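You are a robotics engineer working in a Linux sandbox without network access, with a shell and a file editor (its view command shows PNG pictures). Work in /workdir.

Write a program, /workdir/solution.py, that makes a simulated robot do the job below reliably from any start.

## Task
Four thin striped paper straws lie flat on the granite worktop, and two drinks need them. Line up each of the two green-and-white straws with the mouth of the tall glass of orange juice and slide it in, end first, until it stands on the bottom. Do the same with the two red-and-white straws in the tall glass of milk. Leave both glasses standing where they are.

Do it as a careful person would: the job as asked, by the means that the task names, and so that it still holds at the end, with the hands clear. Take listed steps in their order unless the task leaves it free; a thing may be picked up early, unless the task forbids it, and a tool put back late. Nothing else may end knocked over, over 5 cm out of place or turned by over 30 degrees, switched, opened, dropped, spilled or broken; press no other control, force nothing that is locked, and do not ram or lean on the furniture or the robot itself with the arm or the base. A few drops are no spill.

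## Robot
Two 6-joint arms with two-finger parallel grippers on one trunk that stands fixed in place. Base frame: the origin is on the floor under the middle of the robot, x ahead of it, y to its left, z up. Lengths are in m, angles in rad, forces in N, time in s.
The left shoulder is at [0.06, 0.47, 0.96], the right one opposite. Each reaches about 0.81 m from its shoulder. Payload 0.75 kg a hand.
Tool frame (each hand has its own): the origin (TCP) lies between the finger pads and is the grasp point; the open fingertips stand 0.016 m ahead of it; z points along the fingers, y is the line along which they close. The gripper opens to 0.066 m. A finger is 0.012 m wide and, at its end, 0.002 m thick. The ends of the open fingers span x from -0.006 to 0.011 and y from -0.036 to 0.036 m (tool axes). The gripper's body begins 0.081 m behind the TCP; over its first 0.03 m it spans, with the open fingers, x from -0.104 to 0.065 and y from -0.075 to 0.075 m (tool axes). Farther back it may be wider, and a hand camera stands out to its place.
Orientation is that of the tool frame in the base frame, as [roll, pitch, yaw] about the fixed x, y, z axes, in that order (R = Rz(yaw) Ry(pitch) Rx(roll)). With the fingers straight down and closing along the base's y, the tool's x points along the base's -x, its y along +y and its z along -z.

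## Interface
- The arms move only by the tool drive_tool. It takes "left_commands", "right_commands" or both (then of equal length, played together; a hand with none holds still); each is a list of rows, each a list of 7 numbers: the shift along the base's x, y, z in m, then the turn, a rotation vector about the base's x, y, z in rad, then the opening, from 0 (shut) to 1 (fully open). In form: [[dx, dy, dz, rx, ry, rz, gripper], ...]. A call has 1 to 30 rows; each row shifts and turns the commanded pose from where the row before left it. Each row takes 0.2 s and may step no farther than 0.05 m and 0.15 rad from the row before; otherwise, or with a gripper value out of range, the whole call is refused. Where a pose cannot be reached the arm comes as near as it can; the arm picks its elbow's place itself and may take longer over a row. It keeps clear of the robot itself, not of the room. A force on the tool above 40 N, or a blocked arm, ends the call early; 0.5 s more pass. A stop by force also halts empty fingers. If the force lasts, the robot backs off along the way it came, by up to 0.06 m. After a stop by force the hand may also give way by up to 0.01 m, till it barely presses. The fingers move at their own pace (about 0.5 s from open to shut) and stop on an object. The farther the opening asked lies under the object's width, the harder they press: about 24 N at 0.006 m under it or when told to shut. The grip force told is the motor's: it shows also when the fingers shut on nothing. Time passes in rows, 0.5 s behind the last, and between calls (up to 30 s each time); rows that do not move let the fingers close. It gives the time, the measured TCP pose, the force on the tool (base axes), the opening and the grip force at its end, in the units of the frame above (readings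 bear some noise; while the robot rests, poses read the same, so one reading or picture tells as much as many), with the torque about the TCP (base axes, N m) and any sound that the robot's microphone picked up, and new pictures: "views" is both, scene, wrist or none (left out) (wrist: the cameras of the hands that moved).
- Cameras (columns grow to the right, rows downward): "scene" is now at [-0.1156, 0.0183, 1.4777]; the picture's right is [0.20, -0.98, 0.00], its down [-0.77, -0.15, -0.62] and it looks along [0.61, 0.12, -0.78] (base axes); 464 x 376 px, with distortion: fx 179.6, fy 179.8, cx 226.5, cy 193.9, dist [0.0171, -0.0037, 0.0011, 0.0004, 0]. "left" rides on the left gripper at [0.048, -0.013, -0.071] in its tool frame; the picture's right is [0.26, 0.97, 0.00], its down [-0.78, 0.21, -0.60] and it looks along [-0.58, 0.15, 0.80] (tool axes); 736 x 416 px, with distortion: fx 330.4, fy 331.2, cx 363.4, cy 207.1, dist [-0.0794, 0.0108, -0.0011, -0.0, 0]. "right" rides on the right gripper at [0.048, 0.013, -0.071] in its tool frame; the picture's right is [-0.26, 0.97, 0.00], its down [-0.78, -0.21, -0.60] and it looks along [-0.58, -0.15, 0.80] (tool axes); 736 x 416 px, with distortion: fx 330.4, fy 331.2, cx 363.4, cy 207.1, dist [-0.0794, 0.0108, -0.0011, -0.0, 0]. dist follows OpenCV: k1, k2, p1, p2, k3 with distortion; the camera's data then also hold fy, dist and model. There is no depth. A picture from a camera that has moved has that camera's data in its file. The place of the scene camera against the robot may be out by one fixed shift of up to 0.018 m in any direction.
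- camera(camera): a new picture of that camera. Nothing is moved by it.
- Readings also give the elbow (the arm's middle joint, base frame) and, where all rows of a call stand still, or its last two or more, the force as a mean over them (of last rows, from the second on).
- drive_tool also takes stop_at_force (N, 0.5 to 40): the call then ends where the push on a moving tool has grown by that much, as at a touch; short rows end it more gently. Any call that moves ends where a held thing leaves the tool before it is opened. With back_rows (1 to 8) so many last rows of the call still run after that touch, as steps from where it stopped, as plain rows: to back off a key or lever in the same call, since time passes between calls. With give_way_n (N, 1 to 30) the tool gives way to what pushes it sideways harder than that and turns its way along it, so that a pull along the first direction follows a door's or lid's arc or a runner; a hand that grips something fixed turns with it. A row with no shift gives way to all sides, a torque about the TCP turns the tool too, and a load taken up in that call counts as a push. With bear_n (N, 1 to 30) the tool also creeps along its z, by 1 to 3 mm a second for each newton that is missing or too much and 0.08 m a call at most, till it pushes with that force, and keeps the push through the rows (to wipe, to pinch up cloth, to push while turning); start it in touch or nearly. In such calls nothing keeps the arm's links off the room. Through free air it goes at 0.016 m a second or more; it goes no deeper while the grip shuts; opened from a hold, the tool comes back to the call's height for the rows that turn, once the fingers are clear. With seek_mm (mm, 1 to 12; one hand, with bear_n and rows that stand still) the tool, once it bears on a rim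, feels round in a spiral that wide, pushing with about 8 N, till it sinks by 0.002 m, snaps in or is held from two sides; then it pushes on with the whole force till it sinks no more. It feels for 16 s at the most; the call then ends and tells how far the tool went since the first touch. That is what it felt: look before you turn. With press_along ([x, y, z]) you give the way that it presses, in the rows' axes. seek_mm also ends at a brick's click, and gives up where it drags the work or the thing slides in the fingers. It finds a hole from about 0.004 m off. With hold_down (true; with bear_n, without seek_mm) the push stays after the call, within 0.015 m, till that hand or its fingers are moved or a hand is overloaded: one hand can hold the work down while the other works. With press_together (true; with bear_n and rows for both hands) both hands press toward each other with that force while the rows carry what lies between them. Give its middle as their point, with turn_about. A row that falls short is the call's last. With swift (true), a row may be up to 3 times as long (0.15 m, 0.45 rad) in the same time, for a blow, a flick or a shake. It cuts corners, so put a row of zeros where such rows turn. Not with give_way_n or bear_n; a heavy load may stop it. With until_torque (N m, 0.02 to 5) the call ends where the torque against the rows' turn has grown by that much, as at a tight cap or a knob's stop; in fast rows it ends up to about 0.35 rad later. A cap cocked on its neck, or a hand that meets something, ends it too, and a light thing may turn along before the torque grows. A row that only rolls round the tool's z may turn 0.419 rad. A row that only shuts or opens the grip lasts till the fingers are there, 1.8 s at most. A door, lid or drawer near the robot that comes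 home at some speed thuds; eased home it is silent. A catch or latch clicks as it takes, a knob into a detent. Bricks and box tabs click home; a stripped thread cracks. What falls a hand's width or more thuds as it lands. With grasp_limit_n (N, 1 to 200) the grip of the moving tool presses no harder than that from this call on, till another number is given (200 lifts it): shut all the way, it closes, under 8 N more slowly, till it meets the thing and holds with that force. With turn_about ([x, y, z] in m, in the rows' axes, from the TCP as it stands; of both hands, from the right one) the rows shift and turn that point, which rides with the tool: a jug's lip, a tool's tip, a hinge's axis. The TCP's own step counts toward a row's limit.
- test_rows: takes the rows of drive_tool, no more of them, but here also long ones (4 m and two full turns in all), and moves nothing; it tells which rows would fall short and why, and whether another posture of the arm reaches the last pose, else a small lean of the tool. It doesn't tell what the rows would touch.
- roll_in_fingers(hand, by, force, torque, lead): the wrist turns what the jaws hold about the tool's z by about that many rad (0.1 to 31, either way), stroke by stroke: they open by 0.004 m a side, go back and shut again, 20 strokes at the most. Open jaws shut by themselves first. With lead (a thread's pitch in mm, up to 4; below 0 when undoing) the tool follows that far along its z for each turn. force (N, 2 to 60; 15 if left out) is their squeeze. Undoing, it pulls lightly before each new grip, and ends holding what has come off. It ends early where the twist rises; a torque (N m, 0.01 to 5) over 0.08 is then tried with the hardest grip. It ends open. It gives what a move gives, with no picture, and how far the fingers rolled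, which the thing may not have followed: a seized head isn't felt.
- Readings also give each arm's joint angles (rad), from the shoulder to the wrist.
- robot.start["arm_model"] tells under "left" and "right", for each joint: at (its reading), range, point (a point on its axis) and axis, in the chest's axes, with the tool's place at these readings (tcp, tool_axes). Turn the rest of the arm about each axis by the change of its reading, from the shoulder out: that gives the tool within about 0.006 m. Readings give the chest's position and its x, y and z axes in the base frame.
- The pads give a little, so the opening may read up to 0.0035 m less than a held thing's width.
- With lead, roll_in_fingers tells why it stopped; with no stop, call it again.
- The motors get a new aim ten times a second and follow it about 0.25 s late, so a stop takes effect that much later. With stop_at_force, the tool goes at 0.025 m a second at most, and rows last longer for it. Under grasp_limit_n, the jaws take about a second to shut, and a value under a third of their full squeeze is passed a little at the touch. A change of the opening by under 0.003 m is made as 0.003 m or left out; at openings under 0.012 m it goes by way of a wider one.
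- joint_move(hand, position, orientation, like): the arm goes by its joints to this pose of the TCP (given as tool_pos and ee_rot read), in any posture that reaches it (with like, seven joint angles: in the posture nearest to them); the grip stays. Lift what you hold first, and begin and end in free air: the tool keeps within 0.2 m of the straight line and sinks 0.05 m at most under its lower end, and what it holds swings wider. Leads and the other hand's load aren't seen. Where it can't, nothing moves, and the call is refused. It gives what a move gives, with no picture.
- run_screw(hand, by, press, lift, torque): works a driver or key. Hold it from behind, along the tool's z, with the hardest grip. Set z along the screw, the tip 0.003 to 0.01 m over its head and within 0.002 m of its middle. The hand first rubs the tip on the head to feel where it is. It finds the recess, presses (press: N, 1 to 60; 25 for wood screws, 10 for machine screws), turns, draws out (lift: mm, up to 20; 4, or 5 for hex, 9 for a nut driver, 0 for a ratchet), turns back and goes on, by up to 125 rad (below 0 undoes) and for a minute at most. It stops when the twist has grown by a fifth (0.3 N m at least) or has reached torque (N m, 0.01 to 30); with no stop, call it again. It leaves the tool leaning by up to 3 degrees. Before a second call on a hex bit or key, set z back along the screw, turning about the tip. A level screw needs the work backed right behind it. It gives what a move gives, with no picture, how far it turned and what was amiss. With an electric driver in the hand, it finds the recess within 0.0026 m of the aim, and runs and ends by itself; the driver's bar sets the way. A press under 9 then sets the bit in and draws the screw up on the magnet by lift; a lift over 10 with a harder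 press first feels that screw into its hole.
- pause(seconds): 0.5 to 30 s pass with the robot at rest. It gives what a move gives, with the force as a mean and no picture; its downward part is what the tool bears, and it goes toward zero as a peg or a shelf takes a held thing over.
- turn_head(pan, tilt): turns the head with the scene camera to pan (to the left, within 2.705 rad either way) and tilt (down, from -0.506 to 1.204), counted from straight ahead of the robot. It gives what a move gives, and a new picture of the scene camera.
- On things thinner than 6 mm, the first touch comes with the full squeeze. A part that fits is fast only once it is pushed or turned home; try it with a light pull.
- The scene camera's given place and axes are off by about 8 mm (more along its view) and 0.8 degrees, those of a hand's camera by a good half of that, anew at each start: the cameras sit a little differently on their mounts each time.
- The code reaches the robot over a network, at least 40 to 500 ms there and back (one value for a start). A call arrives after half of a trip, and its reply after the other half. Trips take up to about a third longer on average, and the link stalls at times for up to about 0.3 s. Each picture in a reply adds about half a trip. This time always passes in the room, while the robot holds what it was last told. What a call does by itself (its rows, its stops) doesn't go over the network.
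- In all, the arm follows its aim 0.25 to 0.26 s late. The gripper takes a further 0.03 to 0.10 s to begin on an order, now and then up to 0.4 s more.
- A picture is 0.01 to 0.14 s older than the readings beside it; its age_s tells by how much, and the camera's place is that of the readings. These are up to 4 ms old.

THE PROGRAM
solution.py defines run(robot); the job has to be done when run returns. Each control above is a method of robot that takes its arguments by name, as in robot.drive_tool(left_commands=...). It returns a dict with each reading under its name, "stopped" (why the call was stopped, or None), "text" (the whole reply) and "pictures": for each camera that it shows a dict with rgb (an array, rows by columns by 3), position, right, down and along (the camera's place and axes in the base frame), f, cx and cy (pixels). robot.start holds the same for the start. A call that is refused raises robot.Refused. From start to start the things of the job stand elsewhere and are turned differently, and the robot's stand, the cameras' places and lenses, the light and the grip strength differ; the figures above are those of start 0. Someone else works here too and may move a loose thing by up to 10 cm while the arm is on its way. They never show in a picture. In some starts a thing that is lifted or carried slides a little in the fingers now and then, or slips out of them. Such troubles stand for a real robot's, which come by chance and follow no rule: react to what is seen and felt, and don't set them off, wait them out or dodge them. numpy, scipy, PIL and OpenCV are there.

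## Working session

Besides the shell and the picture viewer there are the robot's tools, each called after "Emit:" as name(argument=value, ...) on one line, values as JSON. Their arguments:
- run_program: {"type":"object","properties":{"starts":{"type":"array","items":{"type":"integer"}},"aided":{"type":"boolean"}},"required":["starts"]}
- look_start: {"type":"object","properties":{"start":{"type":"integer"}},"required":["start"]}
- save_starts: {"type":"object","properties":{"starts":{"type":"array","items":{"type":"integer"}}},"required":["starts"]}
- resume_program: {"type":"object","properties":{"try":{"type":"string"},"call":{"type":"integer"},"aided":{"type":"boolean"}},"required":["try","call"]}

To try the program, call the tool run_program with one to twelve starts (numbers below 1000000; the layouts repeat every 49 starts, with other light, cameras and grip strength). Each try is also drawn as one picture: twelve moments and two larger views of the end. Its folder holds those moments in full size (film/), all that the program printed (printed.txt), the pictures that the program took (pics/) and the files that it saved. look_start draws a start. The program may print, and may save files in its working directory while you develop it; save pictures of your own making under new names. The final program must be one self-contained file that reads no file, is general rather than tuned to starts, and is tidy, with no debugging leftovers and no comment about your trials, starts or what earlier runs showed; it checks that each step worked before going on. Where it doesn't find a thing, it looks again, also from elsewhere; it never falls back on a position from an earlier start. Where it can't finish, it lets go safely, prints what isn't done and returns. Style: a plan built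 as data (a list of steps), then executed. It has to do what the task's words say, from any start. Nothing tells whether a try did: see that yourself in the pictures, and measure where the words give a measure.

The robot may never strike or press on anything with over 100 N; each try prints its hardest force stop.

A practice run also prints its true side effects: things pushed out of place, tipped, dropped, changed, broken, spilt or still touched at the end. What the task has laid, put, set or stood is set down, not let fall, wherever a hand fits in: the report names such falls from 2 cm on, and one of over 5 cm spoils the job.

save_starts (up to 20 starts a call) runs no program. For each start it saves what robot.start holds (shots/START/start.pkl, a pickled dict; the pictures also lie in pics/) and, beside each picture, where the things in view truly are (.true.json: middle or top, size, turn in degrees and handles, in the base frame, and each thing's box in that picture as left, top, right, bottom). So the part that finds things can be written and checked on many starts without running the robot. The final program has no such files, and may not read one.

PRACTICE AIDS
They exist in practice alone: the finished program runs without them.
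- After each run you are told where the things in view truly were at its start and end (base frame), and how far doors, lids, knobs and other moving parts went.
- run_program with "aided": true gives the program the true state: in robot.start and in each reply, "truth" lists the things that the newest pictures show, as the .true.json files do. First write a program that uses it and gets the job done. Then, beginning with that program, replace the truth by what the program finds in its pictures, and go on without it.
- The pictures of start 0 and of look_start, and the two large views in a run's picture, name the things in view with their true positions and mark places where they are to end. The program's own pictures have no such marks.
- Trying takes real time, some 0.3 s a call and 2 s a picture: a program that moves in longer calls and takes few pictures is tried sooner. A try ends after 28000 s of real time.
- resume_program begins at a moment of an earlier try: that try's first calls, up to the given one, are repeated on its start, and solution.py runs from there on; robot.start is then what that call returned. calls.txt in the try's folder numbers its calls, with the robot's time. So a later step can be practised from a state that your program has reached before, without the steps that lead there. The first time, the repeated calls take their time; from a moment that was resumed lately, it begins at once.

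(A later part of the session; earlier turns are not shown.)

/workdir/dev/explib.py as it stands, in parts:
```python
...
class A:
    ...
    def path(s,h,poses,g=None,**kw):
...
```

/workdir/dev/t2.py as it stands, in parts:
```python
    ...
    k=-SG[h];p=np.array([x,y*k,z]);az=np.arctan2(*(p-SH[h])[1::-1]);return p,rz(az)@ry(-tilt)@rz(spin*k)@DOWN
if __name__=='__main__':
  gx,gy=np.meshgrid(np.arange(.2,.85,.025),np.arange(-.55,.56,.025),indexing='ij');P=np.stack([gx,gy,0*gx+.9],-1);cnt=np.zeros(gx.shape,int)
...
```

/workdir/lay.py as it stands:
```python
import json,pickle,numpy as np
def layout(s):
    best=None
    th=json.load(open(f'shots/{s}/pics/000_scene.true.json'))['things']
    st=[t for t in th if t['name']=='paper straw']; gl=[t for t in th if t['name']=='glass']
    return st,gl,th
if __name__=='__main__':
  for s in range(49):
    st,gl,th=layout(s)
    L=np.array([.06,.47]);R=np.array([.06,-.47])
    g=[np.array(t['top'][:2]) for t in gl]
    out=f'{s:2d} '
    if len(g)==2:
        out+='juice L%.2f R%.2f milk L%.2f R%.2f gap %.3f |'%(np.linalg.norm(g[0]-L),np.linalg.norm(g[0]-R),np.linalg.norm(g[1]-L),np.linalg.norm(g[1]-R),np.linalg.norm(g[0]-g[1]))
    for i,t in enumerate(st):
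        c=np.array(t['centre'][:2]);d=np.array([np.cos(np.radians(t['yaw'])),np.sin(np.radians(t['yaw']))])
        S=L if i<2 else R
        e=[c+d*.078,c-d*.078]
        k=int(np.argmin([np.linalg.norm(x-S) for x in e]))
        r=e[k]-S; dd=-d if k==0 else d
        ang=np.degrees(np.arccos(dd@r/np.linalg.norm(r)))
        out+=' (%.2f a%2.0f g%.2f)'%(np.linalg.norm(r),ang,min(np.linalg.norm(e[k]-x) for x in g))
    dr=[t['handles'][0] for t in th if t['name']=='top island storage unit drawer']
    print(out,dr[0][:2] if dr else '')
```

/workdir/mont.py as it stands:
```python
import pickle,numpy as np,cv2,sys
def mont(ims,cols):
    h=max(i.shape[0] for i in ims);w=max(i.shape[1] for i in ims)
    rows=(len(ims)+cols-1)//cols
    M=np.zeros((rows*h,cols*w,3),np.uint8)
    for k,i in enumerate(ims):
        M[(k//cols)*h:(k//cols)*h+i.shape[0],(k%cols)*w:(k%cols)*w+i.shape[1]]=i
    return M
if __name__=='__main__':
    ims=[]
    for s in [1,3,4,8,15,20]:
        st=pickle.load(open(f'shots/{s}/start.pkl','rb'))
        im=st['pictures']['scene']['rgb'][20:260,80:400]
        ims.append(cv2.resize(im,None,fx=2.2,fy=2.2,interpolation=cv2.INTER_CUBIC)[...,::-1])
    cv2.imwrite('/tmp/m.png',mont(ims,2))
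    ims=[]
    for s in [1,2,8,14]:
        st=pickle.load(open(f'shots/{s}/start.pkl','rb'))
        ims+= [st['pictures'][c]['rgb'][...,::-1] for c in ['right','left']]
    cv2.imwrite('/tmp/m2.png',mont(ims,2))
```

View /tmp/m.png

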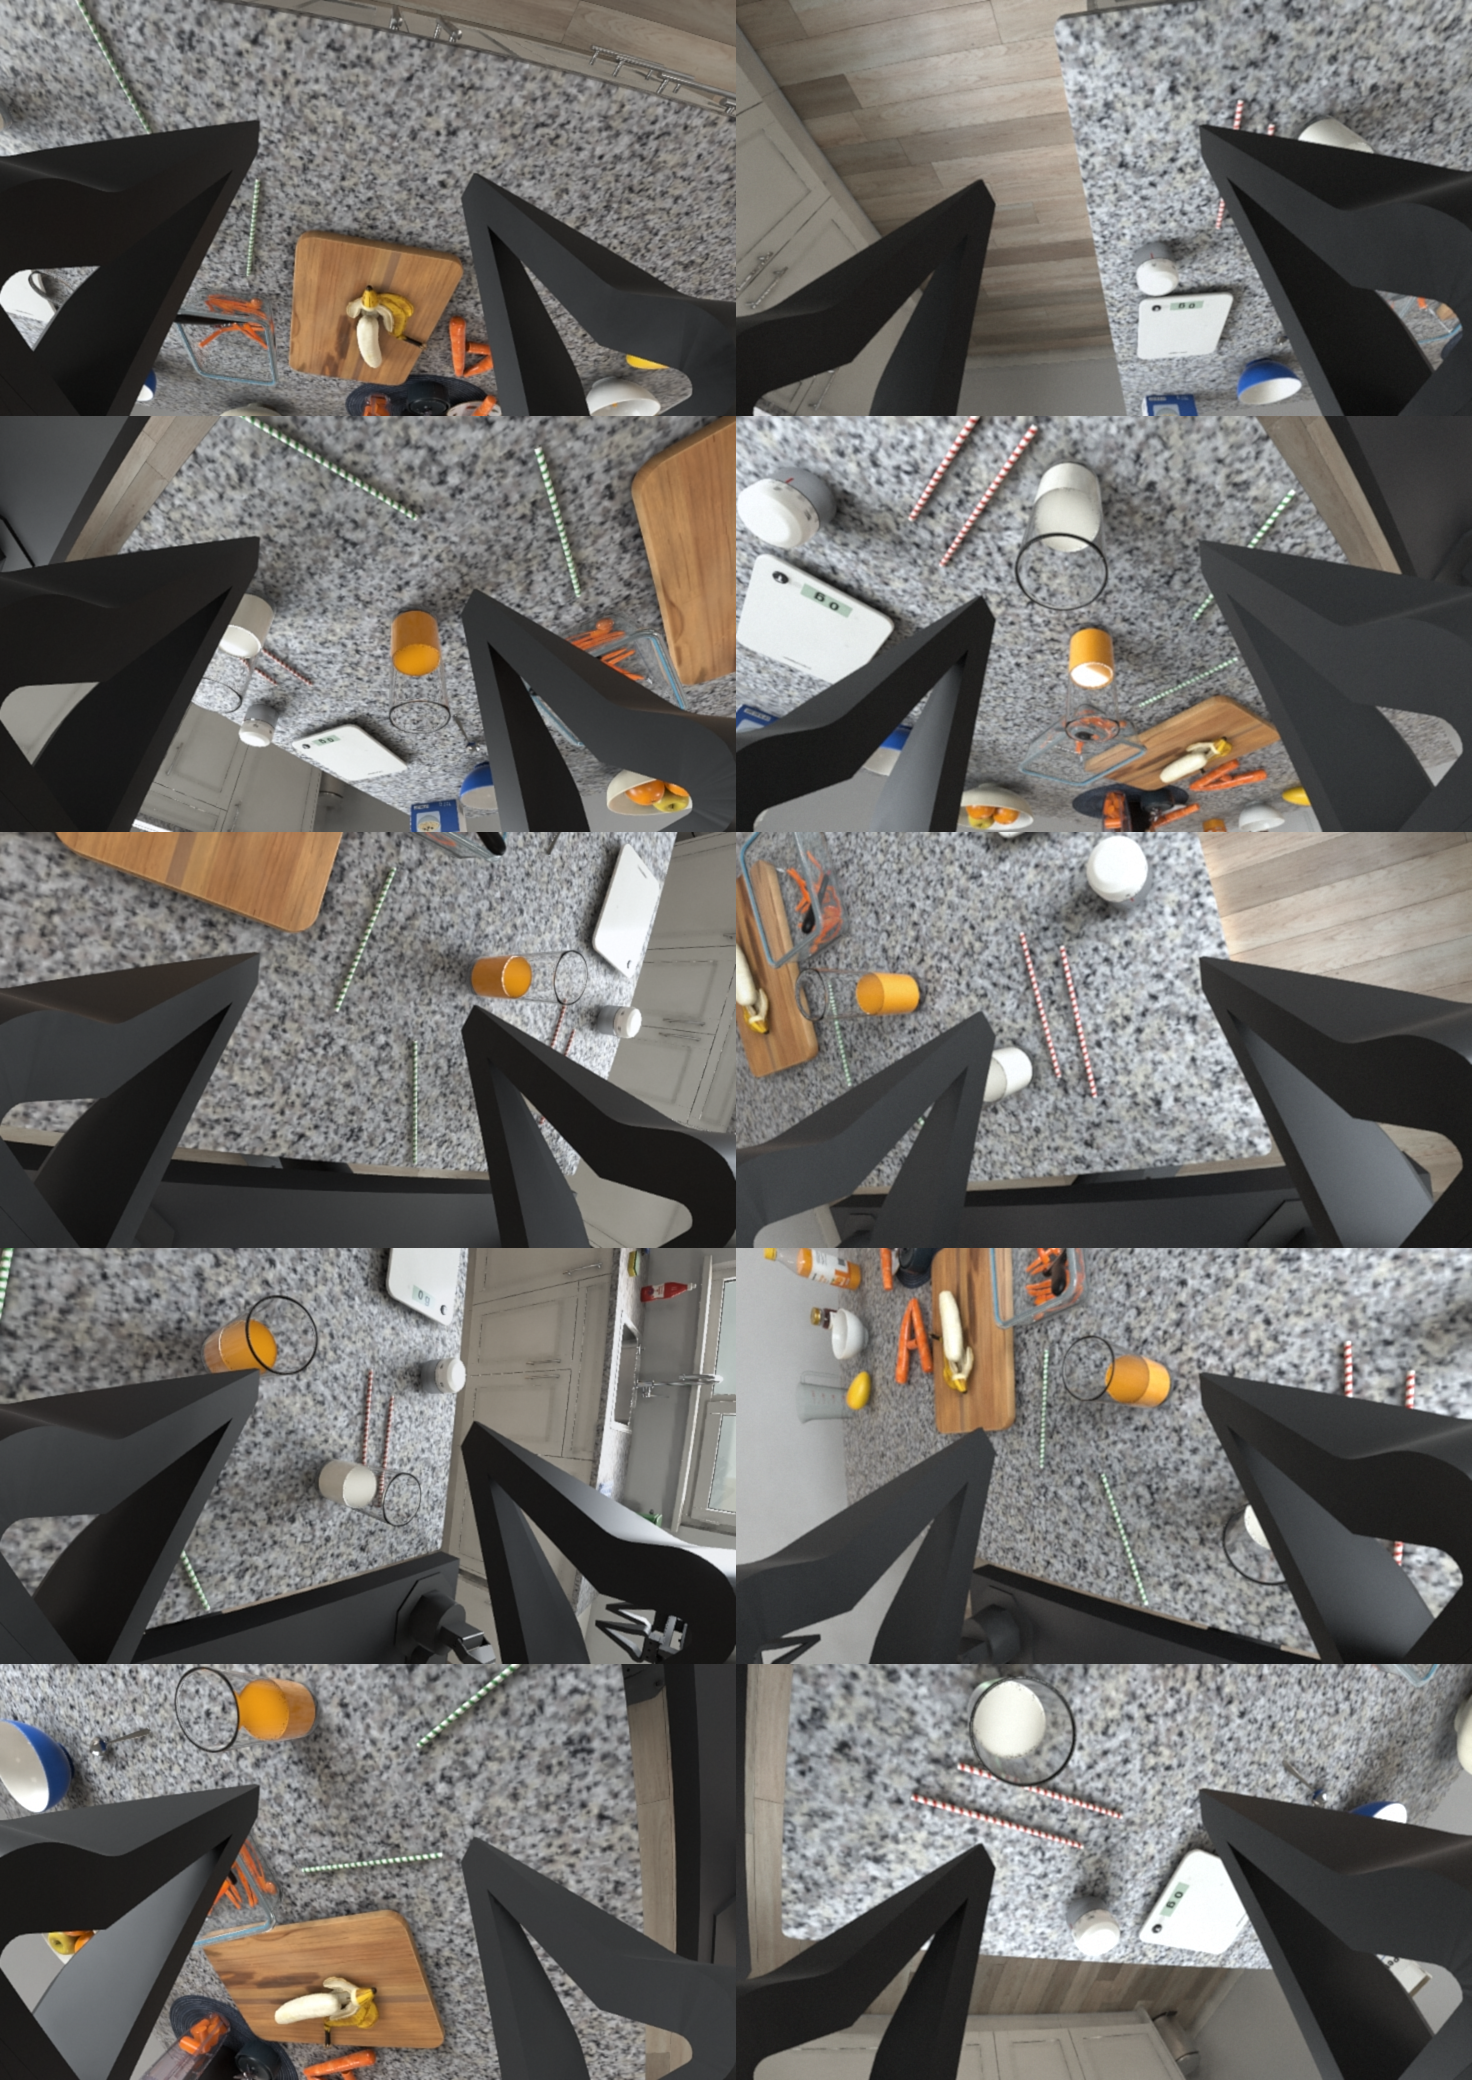

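```bash
mkdir -p /workdir/src; cd /workdir; cat > src/a_geometry.py <<'EOF'
"""Stand the green straws in the orange juice and the red straws in the milk.

The hand cameras first map the worktop; the grain of the granite ties their
pictures together and shows how far each joint reads off.  Each straw is then
pinched near one end, measured in the fingers, lined up with the mouth of its
glass, slid down until it meets the bottom, and let go.
"""
import itertools
from dataclasses import dataclass

import cv2
import numpy as np
from scipy.optimize import minimize
from scipy.spatial.transform import Rotation

# Sizes of the things (m).  Heights are over the floor.
TOP = 0.900
STRAW_LENGTH, STRAW_RADIUS, STRIPE_PITCH = 0.197, 0.003, 0.010
GLASS_RADIUS, BORE_RADIUS = 0.032, 0.029
BOTTOM, LEVEL, RIM = TOP + 0.014, TOP + 0.060, TOP + 0.150
CLUTTER_HEIGHT = 0.07

UP = np.array([0.0, 0.0, 1.0])
DOWN = np.diag([-1.0, 1.0, -1.0])


class Trouble(Exception):
    """A step did not work out; the text says how."""


# ---------------------------------------------------------------- geometry

def unit(v):
    return v / np.maximum(np.linalg.norm(v, axis=-1, keepdims=True), 1e-12)


def turn(vector):
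    """Rotation matrices for rotation vectors."""
    vector = np.asarray(vector, float)
    return Rotation.from_rotvec(vector.reshape(-1, 3)).as_matrix().reshape(vector.shape + (3,))


def turn_between(start, end):
    """Rotation vector that takes the axes `start` to the axes `end`."""
    return Rotation.from_matrix(end @ np.swapaxes(start, -1, -2)).as_rotvec()


def about(axis, angle):
    """Rotation matrices about the x (0), y (1) or z (2) axis."""
    angle = np.asarray(angle, float)
    i, j = (axis + 1) % 3, (axis + 2) % 3
    matrix = np.zeros(angle.shape + (3, 3))
    matrix[..., axis, axis] = 1
    matrix[..., i, i] = matrix[..., j, j] = np.cos(angle)
    matrix[..., j, i] = np.sin(angle)
    matrix[..., i, j] = -np.sin(angle)
    return matrix


def heading(angle):
    """Level unit vectors."""
    return np.stack([np.cos(angle), np.sin(angle), np.zeros_like(angle)], -1)


def along(ends, count):
    """Evenly spaced points from ends[0] to ends[1]."""
    return np.linspace(ends[0], ends[1], count)


def distance_to_segment(points, ends):
    span = ends[1] - ends[0]
    share = np.clip((points - ends[0]) @ span / (span @ span), 0, 1)
    return np.linalg.norm(points - ends[0] - share[..., None] * span, axis=-1)


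# ---------------------------------------------------------------- the arms' build

SIDE = {"left": 1, "right": -1}
SHOULDER = {hand: np.array([0.06, 0.47 * side, 0.96]) for hand, side in SIDE.items()}
UPPER_ARM, FOREARM, HAND_LENGTH = np.array([0.0595, 0.0, 0.3]), 0.3, 0.2
FULL_OPENING, FINGERTIP = 0.066, 0.016
# Joint ranges, kept off the stops, the stretched elbow and the straight wrist.
JOINT_LOW = np.array([-2.9, -1.7, 0.42, -2.9, 0.30, -2.9])
JOINT_HIGH = np.array([2.9, 1.17, 2.9, 2.9, 2.13, 2.9])


def forward(hand, joints):
    """TCP position, tool axes, elbow and wrist for joint angles (..., 6)."""
    q = np.moveaxis(np.asarray(joints, float), -1, 0)
    axes = about(2, q[0]) @ about(1, q[1])
    elbow = SHOULDER[hand] + axes @ UPPER_ARM
    axes = axes @ about(1, q[2])
    wrist = elbow + FOREARM * axes[..., 2]
    axes = axes @ about(2, q[3]) @ about(1, q[4]) @ about(2, q[5])
    return wrist + HAND_LENGTH * axes[..., 2], axes, elbow, wrist


def inverse(hand, position, axes):
    """Joint angles (elbow up, wrist bent forward) for tool poses."""
    x, y, z = np.moveaxis(position - HAND_LENGTH * axes[..., 2] - SHOULDER[hand], -1, 0)
    upper, crank = np.linalg.norm(UPPER_ARM), np.arctan2(UPPER_ARM[0], UPPER_ARM[2])
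    cosine = (x * x + y * y + z * z - upper ** 2 - FOREARM ** 2) / (2 * upper * FOREARM)
    bend = np.arccos(np.clip(cosine, -1, 1))
    swing = np.arctan2(y, x)
    lift = np.arctan2(np.hypot(x, y), z) - crank - np.arctan2(
        FOREARM * np.sin(bend), upper + FOREARM * np.cos(bend))
    rest = np.swapaxes(about(2, swing) @ about(1, lift + bend + crank), -1, -2) @ axes
    return np.stack([swing, lift, bend + crank, np.arctan2(rest[..., 1, 2], rest[..., 0, 2]),
                     np.arccos(np.clip(rest[..., 2, 2], -1, 1)),
                     np.arctan2(rest[..., 2, 1], -rest[..., 2, 0])], -1)


def within_range(joints):
    return np.all((joints > JOINT_LOW) & (joints < JOINT_HIGH), axis=-1)


def hand_balls(opening):
    """Balls (x, y, z, radius in the tool frame) that enclose fingers, gripper and cameras."""
    balls = [(0.052, 0, -0.082, 0.026), (-0.085, 0, -0.11, 0.036), (-0.045, 0, -0.12, 0.03),
             (0, 0, -0.14, 0.04), (0, 0, -0.18, 0.04), (0, 0, -0.21, 0.04)]
    finger = [(0.002, 0.001, 0.009, 0.008), (0.002, 0.005, -0.008, 0.013), (0, 0.009, -0.028, 0.02),
              (-0.012, 0.013, -0.052, 0.02), (0.012, 0.013, -0.052, 0.02),
              (-0.015, 0.016, -0.072, 0.022), (0.015, 0.016, -0.072, 0.022)]
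    for side in (-1, 1):
        balls += [(x, side * (opening / 2 + y), z, radius) for x, y, z, radius in finger]
        balls += [(x, side * y, -0.098, 0.024) for x in (-0.015, 0.015) for y in (0.02, 0.055)]
    return np.array(balls)


def behind_finger(eye, rays, opening):
    """Which rays from the hand's camera (both in the tool frame) meet a finger."""
    hidden = np.zeros(rays.shape[:-1], bool)
    for depth in np.arange(0.01, 0.125, 0.003):
        x, y, z = np.moveaxis(eye + depth * rays, -1, 0)
        back, out = FINGERTIP + 0.002 - z, np.abs(y) - opening / 2
        hidden |= ((back > 0) & (np.abs(x - 0.002) < 0.009 + 0.27 * back)
                   & (out > 0.05 * back - 0.002) & (out < 0.006 + 0.4 * back))
    return hidden
EOF
cat > src/b_arm.py <<'EOF'


class Arm:
    """One arm with its camera, and what is known of the errors of their readings."""

    # Spread of the errors: six joint zeros, camera shift and turn, shoulder shift.
    ERROR_SPREAD = np.array([0.02, 0.02, 0.02, 0.05, 0.05, 0.07] + [0.004] * 3 + [0.008] * 3
                            + [0.002] * 3)

    def __init__(self, hand, start):
        self.hand = hand
        self.errors = np.zeros(15)
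        self.update(start)
        self.sent = self.read
        self.asked_opening = self.opening
        position, axes = self.read
        eye, eye_axes = camera_pose(start["pictures"][hand])
        self.mount = (eye - position) @ axes, axes.T @ eye_axes
        self.lens = Lens(start["pictures"][hand])
        self.load = None

    def update(self, reply):
        self.read = (np.array(reply[self.hand + "_tool_pos"], float),
                     Rotation.from_euler("xyz", reply[self.hand + "_ee_rot"]).as_matrix())
        self.opening = reply[self.hand + "_opening"]

    @property
    def joints(self):
        """True joint angles now."""
        return inverse(self.hand, *self.read) + self.errors[:6]

    def pose(self, joints=None):
        """True tool pose, now or at these true joint angles."""
        position, axes, _, _ = forward(self.hand, self.joints if joints is None else joints)
        return position + self.errors[12:], axes

    def solve(self, position, axes):
        """True joint angles for true tool poses."""
        return inverse(self.hand, position - self.errors[12:], axes)

    def reaches(self, joints):
        return within_range(joints - self.errors[:6])

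    def true_mount(self, errors=None):
        errors = self.errors if errors is None else errors
        return self.mount[0] + errors[6:9], turn(errors[9:12]) @ self.mount[1]

    def camera(self, read_joints, errors=None):
        """True camera pose at these joint readings."""
        errors = self.errors if errors is None else errors
        position, axes, _, _ = forward(self.hand, read_joints + errors[:6])
        eye, eye_axes = self.true_mount(errors)
        return position + axes @ eye + errors[12:], axes @ eye_axes

    def balls(self, joints, opening):
        """Centres and radii of balls that enclose the hand and the arm."""
        position, axes, elbow, wrist = forward(self.hand, joints)
        hand = hand_balls(opening)
        centres = position[..., None, :] + hand[:, :3] @ np.swapaxes(axes, -1, -2)
        links = [elbow + share * (wrist - elbow) for share in np.arange(0, 1, 0.15)]
        links += [elbow + share * (SHOULDER[self.hand] - elbow) for share in (0.2, 0.4)]
        return (np.concatenate([centres, np.stack(links, -2)], -2) + self.errors[12:],
                np.r_[hand[:, 3], [0.045] * len(links)])
EOF
cat > src/c_views.py <<'EOF'


# ---------------------------------------------------------------- pictures and the map

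MAP_CORNER, MAP_SIZE, CELL = np.array([0.15, -0.66]), (520, 900), 0.0015


def camera_pose(picture):
    axes = np.array([picture["right"], picture["down"], picture["along"]], float).T
    return np.array(picture["position"], float), Rotation.from_matrix(axes).as_matrix()


def map_points(cells, height=TOP):
    """Points of the base frame for map cells (row, column)."""
    flat = MAP_CORNER + CELL * np.asarray(cells, float)
    return np.concatenate([flat, np.full(flat.shape[:-1] + (1,), height)], -1)


def map_lookup(layer, points):
    cells = np.round((points[..., :2] - MAP_CORNER) / CELL).astype(int)
    return layer[np.clip(cells[..., 0], 0, MAP_SIZE[0] - 1), np.clip(cells[..., 1], 0, MAP_SIZE[1] - 1)]


MAP_CELLS = np.moveaxis(np.indices(MAP_SIZE), 0, -1)


def blur(image, sigma):
    return cv2.GaussianBlur(image, (0, 0), sigma)


def disc(radius):
    return cv2.getStructuringElement(cv2.MORPH_ELLIPSE, (2 * int(radius) + 1,) * 2)


def sample(image, pixels):
    """Values of a picture at pixel positions (..., 2); zero outside it."""
    flat = np.ascontiguousarray(pixels, np.float32).reshape(-1, pixels.shape[-2], 2)
    values = [cv2.remap(image, flat[i:i + 30000], None, cv2.INTER_LINEAR)
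              for i in range(0, len(flat), 30000)]
    return np.concatenate(values).reshape(pixels.shape[:-1])


class Lens:
    def __init__(self, picture):
        self.focal = np.array([picture["f"], picture.get("fy", picture["f"])])
        self.centre = np.array([picture["cx"], picture["cy"]])
        self.distortion = np.array(picture.get("dist", np.zeros(5)), float)
        self.size = np.array(picture["rgb"].shape[1::-1])

    def pixels(self, points):
        """Pixel positions of points in the camera's frame."""
        depth = np.maximum(points[..., 2], 1e-4)
        x, y = points[..., 0] / depth, points[..., 1] / depth
        k1, k2, p1, p2 = self.distortion[:4]
        square = np.minimum(x * x + y * y, 4)
        scale = 1 + square * (k1 + k2 * square)
        bent = np.stack([x * scale + 2 * p1 * x * y + p2 * (square + 2 * x * x),
                         y * scale + 2 * p2 * x * y + p1 * (square + 2 * y * y)], -1)
        return np.clip(bent * self.focal + self.centre, -1e4, 1e4)

    def rays(self, step):
        """Unit rays through the middles of squares of `step` pixels."""
        columns, rows = (np.arange((step - 1) / 2, size, step) for size in self.size)
        pixels = np.stack(np.meshgrid(columns, rows), -1)
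        flat = cv2.undistortPoints(((pixels - self.centre) / self.focal).reshape(-1, 1, 2),
                                   np.eye(3), self.distortion).reshape(pixels.shape)
        return unit(np.concatenate([flat, np.ones_like(flat[..., :1])], -1))


class View:
    """A picture of a hand's camera, with its pose and what each pixel looks like."""

    def __init__(self, arm, picture, other_arm):
        self.arm, self.lens = arm, arm.lens
        eye, eye_axes = camera_pose(picture)
        tool_axes = eye_axes @ arm.mount[1].T
        self.read_joints = inverse(arm.hand, eye - tool_axes @ arm.mount[0], tool_axes)
        self.eye, self.axes = arm.camera(self.read_joints)

        rays, size = self.lens.rays(4), tuple(self.lens.size)
        mount, mount_axes = arm.true_mount()
        hidden = behind_finger(mount, rays @ mount_axes.T, arm.opening)
        centres, radii = other_arm.balls(other_arm.joints, other_arm.opening)
        towards = (centres - self.eye) @ self.axes
        reach = np.sqrt(np.maximum((towards ** 2).sum(1) - radii ** 2, 0))
        hidden |= (rays @ towards.T > reach).any(-1)
        self.clear = cv2.resize(np.float32(~hidden), size, interpolation=cv2.INTER_LINEAR)
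        self.frame = np.ones_like(self.clear)

        colour = picture["rgb"].astype(np.float32) + 8
        self.shade = np.log(colour.mean(2))
        grain = np.abs(blur(self.shade, 1.0) - blur(self.shade, 4.0))
        grain = cv2.medianBlur(np.uint8(np.minimum(grain * 1000, 255)), 15)
        light = cv2.medianBlur(picture["rgb"].max(2), 11)
        grainy = (grain > 14) & (light > 0.4 * np.percentile(light, 90)) & (self.clear > 0.5)
        grey = np.median(colour[grainy] if grainy.sum() > 500 else colour.reshape(-1, 3), axis=0)
        red, green, blue = np.moveaxis(np.log(colour / grey), -1, 0)
        tint = blur(np.abs(red - blue), 3.0)
        self.granite = cv2.erode(np.float32(grainy & (tint < 0.16)), disc(3))
        self.looks = {
            "green": green - np.maximum(red, blue),
            "red": red - green - 2 * np.maximum(green - blue, 0),
            "juice": np.clip((green - blue - 0.25) / 0.25, 0, 1) * np.clip((red - green) / 0.1, 0, 1),
            "milk": (np.clip((cv2.erode(green, disc(2)) + 0.15) / 0.2, 0, 1)
                     * np.clip((0.35 - tint) / 0.1, 0, 1)),
            "rim": np.clip(cv2.morphologyEx(self.shade, cv2.MORPH_BLACKHAT, disc(4)), 0, 0.9)}

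    def pixels(self, points):
        return self.lens.pixels((points - self.eye) @ self.axes)

    def sees(self, points):
        return sample(self.clear, self.pixels(points))

    def flatten(self):
        """Lay the granite's grain out on the map, as this view's pose has it."""
        points = map_points(MAP_CELLS)
        pixels = self.pixels(points)
        footprint = ((points - self.eye) ** 2).sum(-1) / (self.eye[2] - TOP) / self.lens.focal[0]
        self.covered = np.float32((sample(self.granite, pixels) > 0.5) & (footprint < 0.004))
        shade = sample(blur(self.shade, 0.7), pixels) * self.covered
        fine, coarse = (blur(shade, s) / (blur(self.covered, s) + 1e-6) for s in (0.8, 5.0))
        self.grain = (fine - coarse) * self.covered

    def rays_to(self, cells):
        return unit((map_points(cells) - self.eye) @ self.axes)

    def hits(self, rays):
        """Where rays meet the worktop, and how that moves with the camera's pose."""
        rays = rays @ self.axes.T
        spans = rays * ((TOP - self.eye[2]) / rays[:, 2:])
        by_shift = np.eye(3)[:2] - (rays[:, :2] / rays[:, 2:])[:, :, None] * UP
        by_turn = np.cross(spans[:, None, :], by_shift)
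        return (self.eye + spans)[:, :2], np.concatenate([by_shift, by_turn], -1)


def match_grain(first, second, reach, half=11):
    """Rays of two views to the same patches of granite, searched within `reach` cells."""
    whole = cv2.erode(first.covered, np.ones((2 * half - 3,) * 2)) * second.covered
    edge = half + reach
    cells = np.argwhere(whole[edge:-edge:12, edge:-edge:12]) * 12 + edge
    found = []
    for i, j in cells[::len(cells) // 80 + 1]:
        fit = cv2.matchTemplate(second.grain[i - edge:i + edge + 1, j - edge:j + edge + 1],
                                first.grain[i - half:i + half + 1, j - half:j + half + 1],
                                cv2.TM_CCOEFF_NORMED)
        u, v = np.unravel_index(fit.argmax(), fit.shape)
        if fit[u, v] > 0.55 and min(u, v) > 0 and max(u, v) < 2 * reach:
            du, dv = (0.5 * (a - c) / (a - 2 * b + c - 1e-9)
                      for a, b, c in (fit[u - 1:u + 2, v], fit[u, v - 1:v + 2]))
            found.append((i, j, i + u + du - reach, j + v + dv - reach))
    if len(found) < 8:
        return None
    found = np.array(found)
    warp, agree = cv2.findHomography(found[:, :2], found[:, 2:], cv2.RANSAC, 1.3)
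    if warp is None or agree.sum() < 8:
        return None
    found = found[agree.ravel() > 0]
    return first.rays_to(found[:, :2]), second.rays_to(found[:, 2:])


class Worktop:
    """Ties the views together by the granite, which also calibrates the arms."""

    POSE_SPREAD = np.array([0.0012] * 3 + [0.004] * 3)

    def __init__(self, arms, views):
        self.arms, self.survey, self.views = list(arms), list(views), list(views)
        for reach in (40, 8, 3):
            for view in views:
                view.flatten()
            self.ties = self.tie(itertools.combinations(views, 2), reach)
            self.adjust()
        if len({view for tie in self.ties for view in tie[:2]}) < 0.7 * len(views):
            raise Trouble("the pictures of the worktop do not fit together")
        for view in views:
            view.flatten()
        bare = np.uint8(sum(view.covered for view in views) > 0)
        bare = cv2.morphologyEx(bare, cv2.MORPH_CLOSE, disc(0.014 / CELL))
        # Distance from each cell to the nearest one that is not bare granite.
        self.room = cv2.distanceTransform(bare, cv2.DIST_L2, 5) * CELL

    @staticmethod
    def tie(pairs, reach):
        matches = [(first, second, match_grain(first, second, reach)) for first, second in pairs]
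        return [(first, second, *rays) for first, second, rays in matches if rays]

    def add(self, view):
        self.views.append(view)
        view.flatten()
        self.ties += self.tie([(view, known) for known in self.survey], 8)
        self.adjust()
        view.covered = view.grain = None

    def adjust(self):
        """Least squares for all camera poses and both arms' errors."""
        poses = 6 * len(self.views)
        slot = {view: np.arange(6 * i, 6 * i + 6) for i, view in enumerate(self.views)}
        slot.update({arm: poses + np.arange(15 * i, 15 * i + 15) for i, arm in enumerate(self.arms)})
        for _ in range(4):
            normal, gradient = np.zeros((poses + 30,) * 2), np.zeros(poses + 30)

            def include(owners, slope, miss):
                index = np.concatenate([slot[owner] for owner in owners])
                normal[np.ix_(index, index)] += slope.T @ slope
                gradient[index] += slope.T @ miss

            for arm in self.arms:
                include([arm], np.diag(1 / arm.ERROR_SPREAD), arm.errors / arm.ERROR_SPREAD)
                own = [view for view in self.views if view.arm is arm]
                misses = np.array([self.pose_misses(arm, own, arm.errors + step)
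                                   for step in np.vstack([np.zeros(15), 1e-5 * np.eye(15)])])
                for i, view in enumerate(own):
                    slope = np.c_[np.eye(6), (misses[1:, i] - misses[0, i]).T / 1e-5]
                    include([view, arm], slope / self.POSE_SPREAD[:, None],
                            misses[0, i] / self.POSE_SPREAD)
            for first, second, rays, other_rays in self.ties:
                (spots, slope), (others, other_slope) = first.hits(rays), second.hits(other_rays)
                miss = spots - others
                weight = 1 / (0.001 * (1 + (miss ** 2).sum(1, keepdims=True) / 0.001 ** 2) ** 0.25)
                slope = np.concatenate([slope, -other_slope], -1) * weight[:, :, None]
                include([first, second], slope.reshape(-1, 12), (miss * weight).ravel())

            step = -np.linalg.solve(normal, gradient)
            for arm in self.arms:
                arm.errors = arm.errors + step[slot[arm]]
            for view in self.views:
                view.eye = view.eye + step[slot[view][:3]]
                view.axes = turn(step[slot[view][3:]]) @ view.axes

    @staticmethod
    def pose_misses(arm, views, errors):
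        eyes, axes = arm.camera(np.array([view.read_joints for view in views]), errors)
        return np.c_[np.array([view.eye for view in views]) - eyes,
                     turn_between(axes, np.array([view.axes for view in views]))]
EOF
cat > dev/load.py <<'EOF'
import glob,sys,types,pickle,time,os
sys.path.insert(0,'/workdir')
import numpy as np,cv2
np.set_printoptions(precision=4,suppress=True,linewidth=170)
def source(): return ''.join(open(f).read() for f in sorted(glob.glob('/workdir/src/*.py')))
open('/tmp/S.py','w').write(source());sys.path.insert(0,'/tmp')
import S
from S import *
from mont import mont
from lay import layout
def old(run,s):
    L=pickle.load(open(f'/workdir/runs/{run}_start{s}/log.pkl','rb'));st=pickle.load(open(f'/workdir/shots/{s}/start.pkl','rb'))
    arms={h:Arm(h,st) for h in SIDE}
    def view(d):
        for a in arms.values(): a.update(d['read'])
        h=d['cam'];v=View(arms[h],d,arms['left' if h=='right' else 'right']);v.rgb=d['rgb'];v.tag=d['tag'];v.truth=d['truth'];return v
    return L,arms,view
EOF
cat > dev/t5.py <<'EOF'
from load import *
for s in (1,8,15,21,27,42):
    L,arms,view=old('010',s);t=time.time()
    V=[view(d) for d in L if d['tag']=='survey'];t1=time.time()
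    W=Worktop(arms.values(),V);print(s,'time %.1f %.1f'%(t1-t,time.time()-t1),'ties',len(W.ties))
    e=np.concatenate([a.hits(r)[0]-b.hits(q)[0] for a,b,r,q in W.ties]);print(' rms',np.sqrt((e**2).mean())*1e3)
    for a in arms.values(): print('  ',np.degrees(a.errors[:6]).round(1),(a.errors[6:9]*1e3).round(1),np.degrees(a.errors[9:12]).round(1),(a.errors[12:]*1e3).round(1))
    t=time.time();M=[];dd=[]
    for d in L:
        if d['tag']=='more':
            v=view(d);e0,a0=v.eye,v.axes;n=len(W.ties);W.add(v);M.append(v);dd.append(np.r_[(v.eye-e0)*1e3,np.degrees(turn_between(a0,v.axes)),len(W.ties)-n])
    print(' more',np.abs(dd).max(0).round(1),np.array(dd)[:,-1],time.time()-t)
    for a in arms.values(): print('  ',np.degrees(a.errors[:6]).round(1),(a.errors[6:9]*1e3).round(1),np.degrees(a.errors[9:12]).round(1),(a.errors[12:]*1e3).round(1))
    pickle.dump([(v.eye,v.axes) for v in V+M]+[[a.errors for a in arms.values()]],open(f'/tmp/pose{s}.pkl','wb'))
    cv2.imwrite(f'/tmp/room{s}.png',np.uint8(np.clip(W.room*5000+60*(W.room>0),0,255))[::-1,::-1])
cv2.imwrite('/tmp/m.png',mont([cv2.imread(f'/tmp/room{s}.png') for s in (1,8,15,21,27,42)],2))
EOF
python dev/t5.py
```

```text
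1 time 0.7 2.7 ties 40
 rms 0.30242978964840306
   [ 0.4 -0.   0.7 -0.6 -0.6 -1.7] [-5.   0.1  3.6] [-0.1 -0.3 -0. ] [-0.1  1.  -1.1]
   [-0.8 -0.2  0.6  2.8 -1.  -3.4] [-3.3  8.3  1.9] [ 0.1 -0.2 -0.1] [ 0.1 -1.  -1. ]
 more [ 2.4  1.3  2.2  0.2  0.2  0.4 10. ] [ 7.  9.  4.  8.  9.  9.  9.  9.  9.  8.  7.  8.  3. 10.  8.  8.  8. 10. 10.  9.] 4.997433423995972
   [ 0.4 -0.   0.1 -0.6  0.1 -1.8] [-5.8 -0.3  6.4] [-0.  -0.3 -0. ] [-0.1  0.3 -2. ]
   [-0.8 -0.2  0.   2.8 -0.4 -3.5] [-3.8  8.5  4.3] [ 0.1 -0.3 -0.1] [ 0.1 -0.3 -1.5]
8 time 0.6 2.6 ties 40
 rms 0.34533732873350675
   [ 0.8 -0.2 -0.3 -1.1  1.7 -0.4] [ 2.1  1.4 -2.2] [-0.3 -0.3 -0. ] [ 0.4 -0.6  0.3]
   [ 1.3 -0.1 -0.2 -2.6 -0.9 -2.1] [ 4.9 -0.6 -0.9] [-0.1  0.  -0. ] [-0.4  0.6 -0.6]
 more [ 1.5  1.6  2.2  0.4  0.3  0.3 10. ] [ 7.  9.  4.  9.  8.  8.  9.  9. 10.  9.  7.  8.  3. 10.  8.  8.  8.  9. 10.  8.] 4.867561340332031
   [ 0.8 -0.2  0.2 -1.1  1.3 -0.4] [ 2.5  1.6 -4.6] [-0.3 -0.3 -0. ] [ 0.4 -1.  -1.1]
   [ 1.3 -0.1 -0.  -2.6 -1.  -2.1] [ 5.  -0.7 -1.5] [-0.  0. -0.] [-0.4  1.  -1.2]
15 time 0.6 2.6 ties 42
 rms 0.350825026777936
   [ 0.3  0.1  0.3 -0.8  0.9  1.3] [-4.5  0.1  0.5] [-0.4  0.4  0. ] [-0.1  1.  -1. ]
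   [-0.8 -0.1  0.   2.8  1.2 -2.6] [ 0.4 -0.4 -1.8] [-0.  -0.3 -0. ] [ 0.1 -1.  -0.5]
 more [ 1.   0.6  1.4  0.1  0.1  0.2 10. ] [ 8.  9.  4.  9.  8.  9.  8.  9.  9.  9.  8.  9.  3. 10.  9.  9.  8. 10. 10.  9.] 5.067845821380615
   [ 0.4  0.2 -0.1 -0.8  1.1  1.3] [-4.6 -0.   0.7] [-0.4  0.4  0. ] [-0.1  0.7 -2.1]
   [-0.8  0.  -0.2  2.8  1.2 -2.6] [ 0.5 -0.5 -2.2] [-0.  -0.3 -0. ] [ 0.1 -0.7 -1.3]
21 time 0.6 2.6 ties 43
 rms 0.315034978518094
   [ 0.8  0.2  0.3 -1.3  0.3  0.7] [-0.5  2.1  2.5] [-0.1  0.1 -0. ] [ 0.1  1.  -1. ]
   [-0.6  0.2 -0.4  2.9 -1.1 -1.6] [ 3.4  2.8 -3.4] [-0.3 -0.  -0. ] [-0.1 -1.  -0.5]
 more [ 1.5  1.1  1.6  0.4  0.2  0.2 10. ] [ 8.  9.  4. 10.  8.  9.  9.  9.  9.  9.  7.  9.  4. 10.  8.  8.  8. 10. 10.  9.] 5.176722049713135
   [ 0.9  0.3 -0.2 -1.3  0.8  0.6] [-1.   1.6  3.6] [-0.1  0.2 -0. ] [ 0.1  0.7 -2.2]
   [-0.7  0.4 -0.3  3.  -1.3 -1.8] [ 3.8  2.7 -5.7] [-0.3 -0.  -0. ] [-0.1 -0.7 -1.1]
27 time 0.6 2.7 ties 41
 rms 0.3116626265021881
   [ 0.6  0.1 -0.1 -0.6 -0.8  1.8] [-1.8 -1.   0.3] [0.2 0.1 0. ] [ 0.3 -1.   0.2]
   [ 1.   0.2  0.3 -2.4 -3.3  1.5] [-3.8 -3.5  2.8] [-0.1 -0.1  0. ] [-0.3  1.  -0.6]
 more [ 3.6  1.   3.4  0.2  0.2  0.4 10. ] [ 8.  8.  3.  0.  9.  9.  9.  9. 10.  9.  8.  9.  3.  9.  8.  9.  9.  9. 10.  9.] 5.31548810005188
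   [ 0.6  0.1 -0.1 -0.6 -0.8  1.8] [-2.1 -1.1  0.5] [0.2 0.1 0. ] [ 0.3 -1.7 -1. ]
   [ 1.   0.3 -0.4 -2.3 -2.7  1.4] [-4.6 -3.4  6.1] [-0.  -0.1  0. ] [-0.3  1.7 -0.9]
42 time 0.6 2.7 ties 42
 rms 0.3564628338589997
   [ 1.4 -0.1  0.1 -4.   0.6  1.5] [ 0.8 -0.7 -1.4] [0.2 0.6 0. ] [ 0.3  1.3 -1. ]
   [ 0.1 -0.2  0.4 -0.1 -0.  -4.5] [1.8 2.6 0.4] [ 0.  -0.1 -0.1] [-0.3 -1.3 -1.1]
 more [ 1.3  1.1  1.9  0.2  0.2  0.2 10. ] [ 8.  9.  4.  8.  9.  9.  9.  9. 10.  8.  7.  9.  3. 10.  9.  9.  8.  9. 10.  9.] 5.45227575302124
   [ 1.4 -0.   0.1 -4.   0.5  1.5] [ 1.  -0.6 -2.8] [0.1 0.6 0. ] [ 0.3  1.1 -1.9]
   [ 0.1 -0.2  0.3 -0.1  0.  -4.5] [1.8 2.9 0.4] [ 0.  -0.1 -0.1] [-0.3 -1.1 -1.5]
```

View /tmp/m.png

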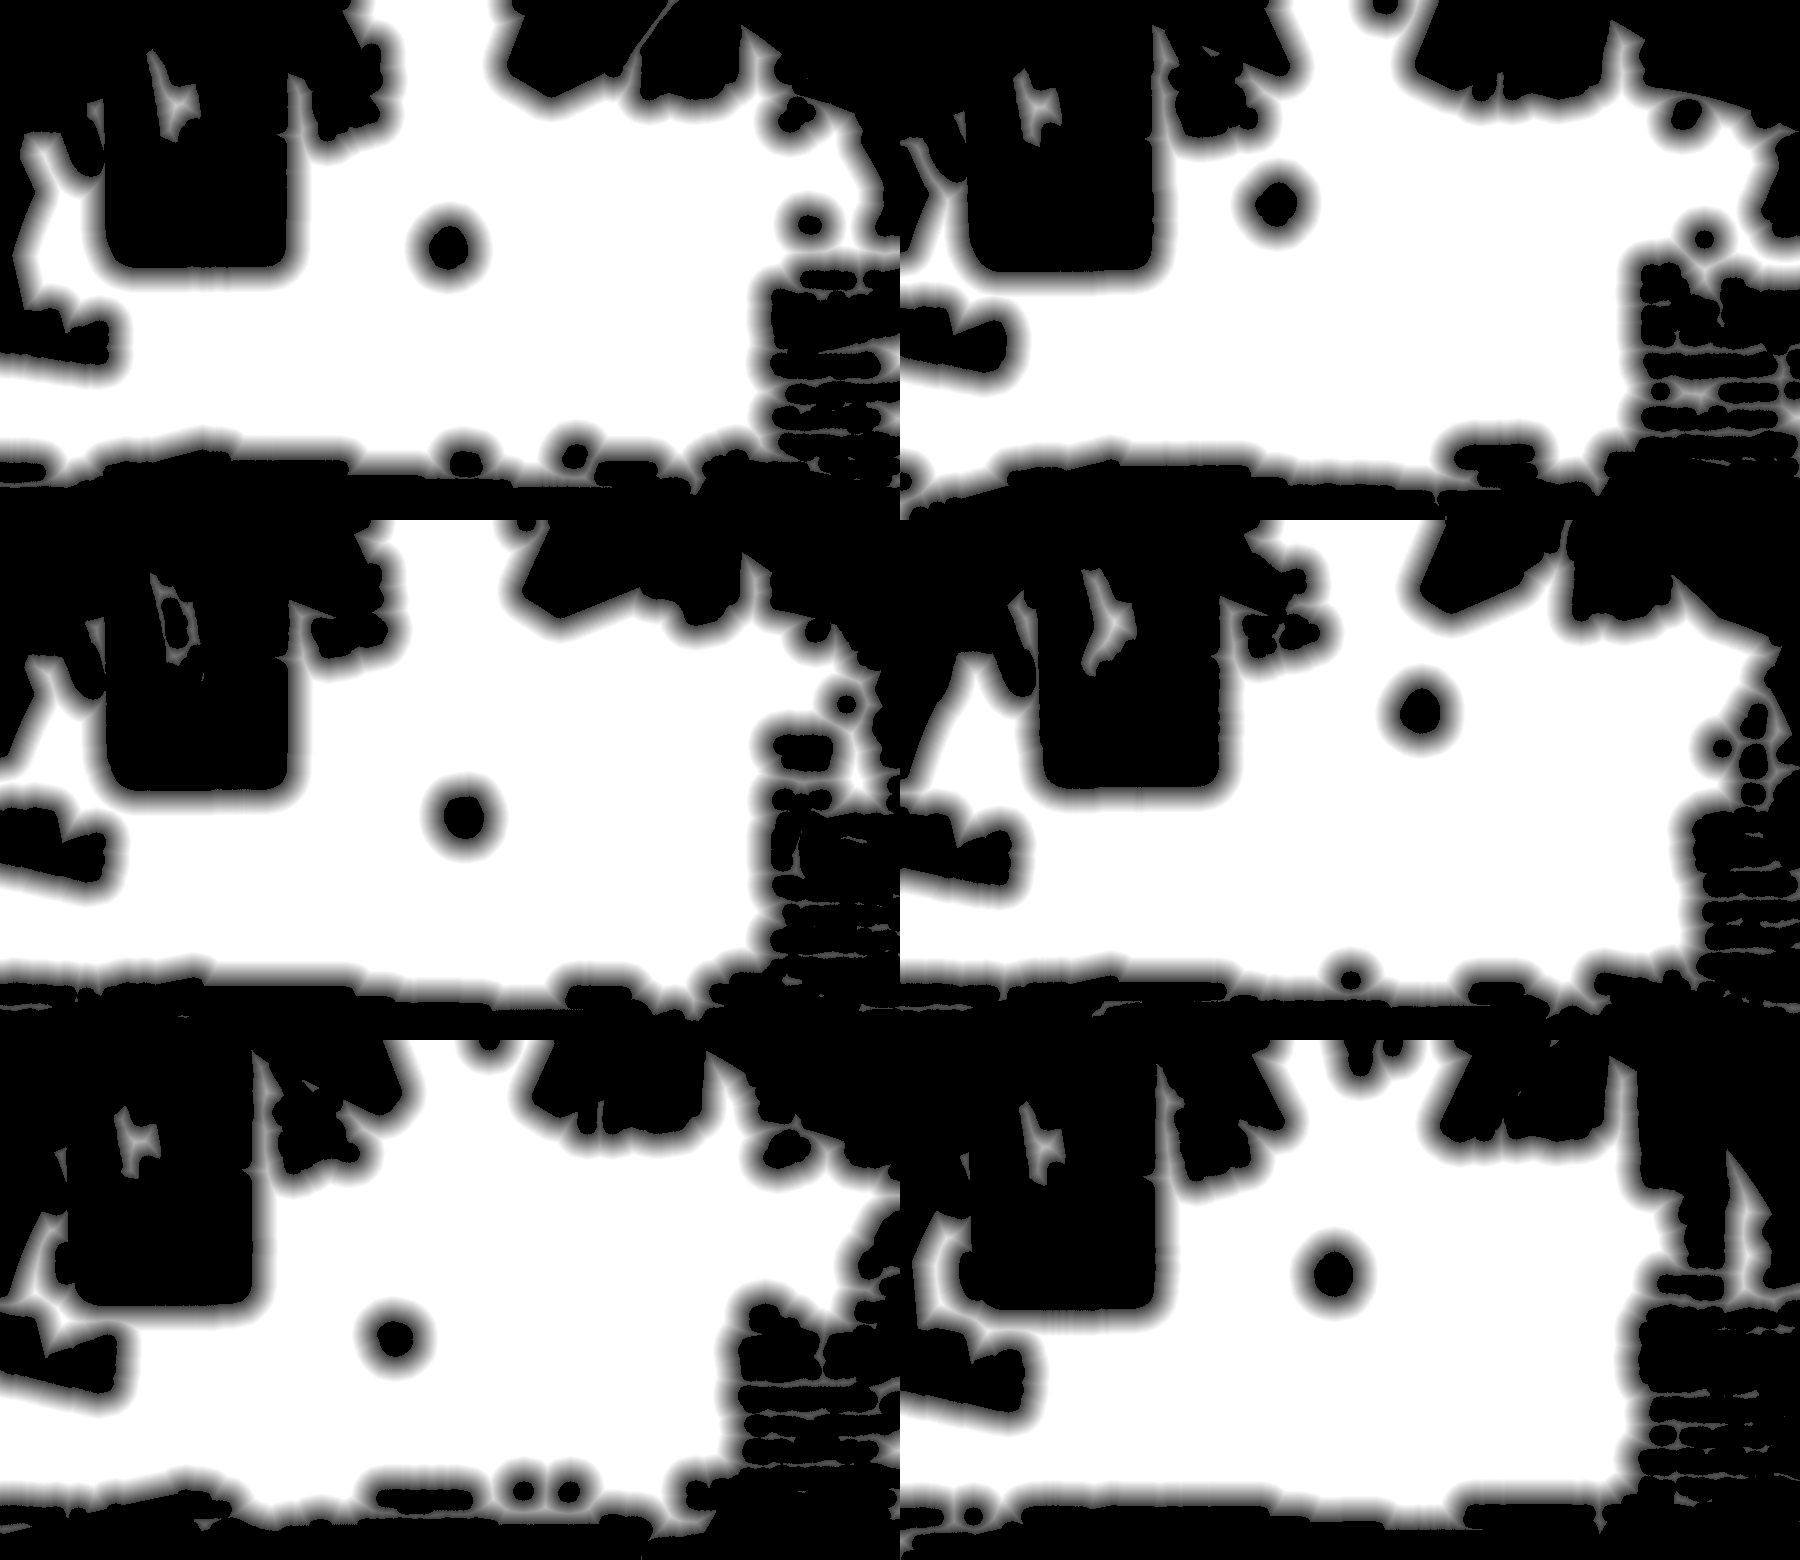

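```bash
cd /workdir; python - <<'EOF'
import re
s=open('src/c_views.py').read()
old=s[s.index("        bare = np.uint8(sum(view.covered"):s.index("        # Distance from each cell")]
new='''        total = sum(view.grain for view in views)
        bare = np.zeros(MAP_SIZE, np.uint8)
        for view in views:
            rest = total - view.grain
            energy = blur(view.grain ** 2, 3.0) * blur(rest ** 2, 3.0)
            bare |= blur(view.grain * rest, 3.0) > 0.7 * np.sqrt(energy + 1e-6)
        bare = cv2.morphologyEx(bare, cv2.MORPH_OPEN, disc(0.006 / CELL))
        bare = cv2.morphologyEx(bare, cv2.MORPH_CLOSE, disc(0.012 / CELL))
'''
open('src/c_views.py','w').write(s.replace(old,new))
EOF
sed -i 's/for d in L:$/for d in L:/' dev/t5.py; python dev/t5.py >/dev/null; cp /tmp/m.png /tmp/m2.png
cat > dev/t6.py <<'EOF'
from load import *
def posed(s):
    L,arms,view=old('010',s);P=pickle.load(open(f'/tmp/pose{s}.pkl','rb'))
    for a,e in zip(arms.values(),P[-1]): a.errors=e
    V=[view(d) for t in('survey','more') for d in L if d['tag']==t]
    for v,(e,a) in zip(V,P): v.eye,v.axes=e,a
    return V,arms
def truth(s):
    st,gl,th=layout(s)
    return [np.array(t['centre'])+np.outer([-.0985,.0985],heading(np.radians(t['yaw']))) for t in st],[np.array(g['top'][:2]) for g in gl]
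if __name__=='__main__':
  ims=[]
  for s in (1,42,15):
    V,arms=posed(s);ST,GL=truth(s)
    for k,e in enumerate(ST):
        d=unit(e[1]-e[0]);n=np.cross(UP,d);c=e.mean(0)
        ss=np.arange(-.115,.115,.00025);tt=np.arange(-.008,.008,.00025)
        P=c+ss[None,:,None]*d+tt[:,None,None]*n
        vs=sorted([v for v in V if v.sees(along(e,30)).min()>.9],key=lambda v:np.linalg.norm(v.eye-c))
        for v in vs[:2]:
            px=v.pixels(P);ch=sample(v.looks['green' if k<2 else 'red'],px)
            row=ch[np.argmax(ch.mean(1))];pp=np.arange(.006,.03,.00002);a=np.abs(np.exp(2j*np.pi*ss[None]/pp[:,None])@(row-row.mean()))/len(ss)
            print(s,k,'dist %.2f pitch %.5f amp %.3f mean %.3f max %.2f'%(np.linalg.norm(v.eye-c),pp[a.argmax()],a.max(),row.mean(),row.max()))
            ims.append(np.hstack([cv2.remap(v.rgb,np.float32(px),None,cv2.INTER_CUBIC)[...,::-1],np.repeat(np.uint8(np.clip(ch*400+50,0,255))[...,None],3,2)]))
  cv2.imwrite('/tmp/m.png',np.vstack(ims))
EOF
python dev/t6.py
```

```text
1 0 dist 0.34 pitch 0.00892 amp 0.077 mean 0.098 max 0.44
1 0 dist 0.46 pitch 0.00888 amp 0.037 mean 0.098 max 0.32
1 1 dist 0.43 pitch 0.00888 amp 0.052 mean 0.117 max 0.36
1 1 dist 0.48 pitch 0.00882 amp 0.020 mean 0.047 max 0.17
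1 2 dist 0.57 pitch 0.00898 amp 0.014 mean 0.101 max 0.22
1 3 dist 0.42 pitch 0.00888 amp 0.100 mean 0.197 max 0.77
1 3 dist 0.45 pitch 0.00886 amp 0.079 mean 0.175 max 0.67
42 0 dist 0.33 pitch 0.00898 amp 0.031 mean 0.097 max 0.34
42 0 dist 0.42 pitch 0.00888 amp 0.038 mean 0.110 max 0.37
42 1 dist 0.49 pitch 0.00890 amp 0.018 mean 0.060 max 0.16
42 1 dist 0.50 pitch 0.00892 amp 0.023 mean 0.098 max 0.20
42 2 dist 0.38 pitch 0.00888 amp 0.083 mean 0.141 max 0.57
42 2 dist 0.42 pitch 0.00888 amp 0.065 mean 0.132 max 0.38
42 3 dist 0.38 pitch 0.00890 amp 0.076 mean 0.147 max 0.58
42 3 dist 0.38 pitch 0.00888 amp 0.065 mean 0.112 max 0.54
15 0 dist 0.45 pitch 0.00888 amp 0.027 mean 0.065 max 0.26
15 0 dist 0.47 pitch 0.00892 amp 0.023 mean 0.040 max 0.14
15 1 dist 0.21 pitch 0.00894 amp 0.071 mean 0.102 max 0.54
15 1 dist 0.41 pitch 0.00886 amp 0.045 mean 0.074 max 0.30
15 2 dist 0.49 pitch 0.00892 amp 0.035 mean 0.151 max 0.33
15 2 dist 0.51 pitch 0.00892 amp 0.022 mean 0.088 max 0.21
15 3 dist 0.33 pitch 0.00900 amp 0.031 mean 0.134 max 0.38
15 3 dist 0.42 pitch 0.00890 amp 0.053 mean 0.132 max 0.47
```

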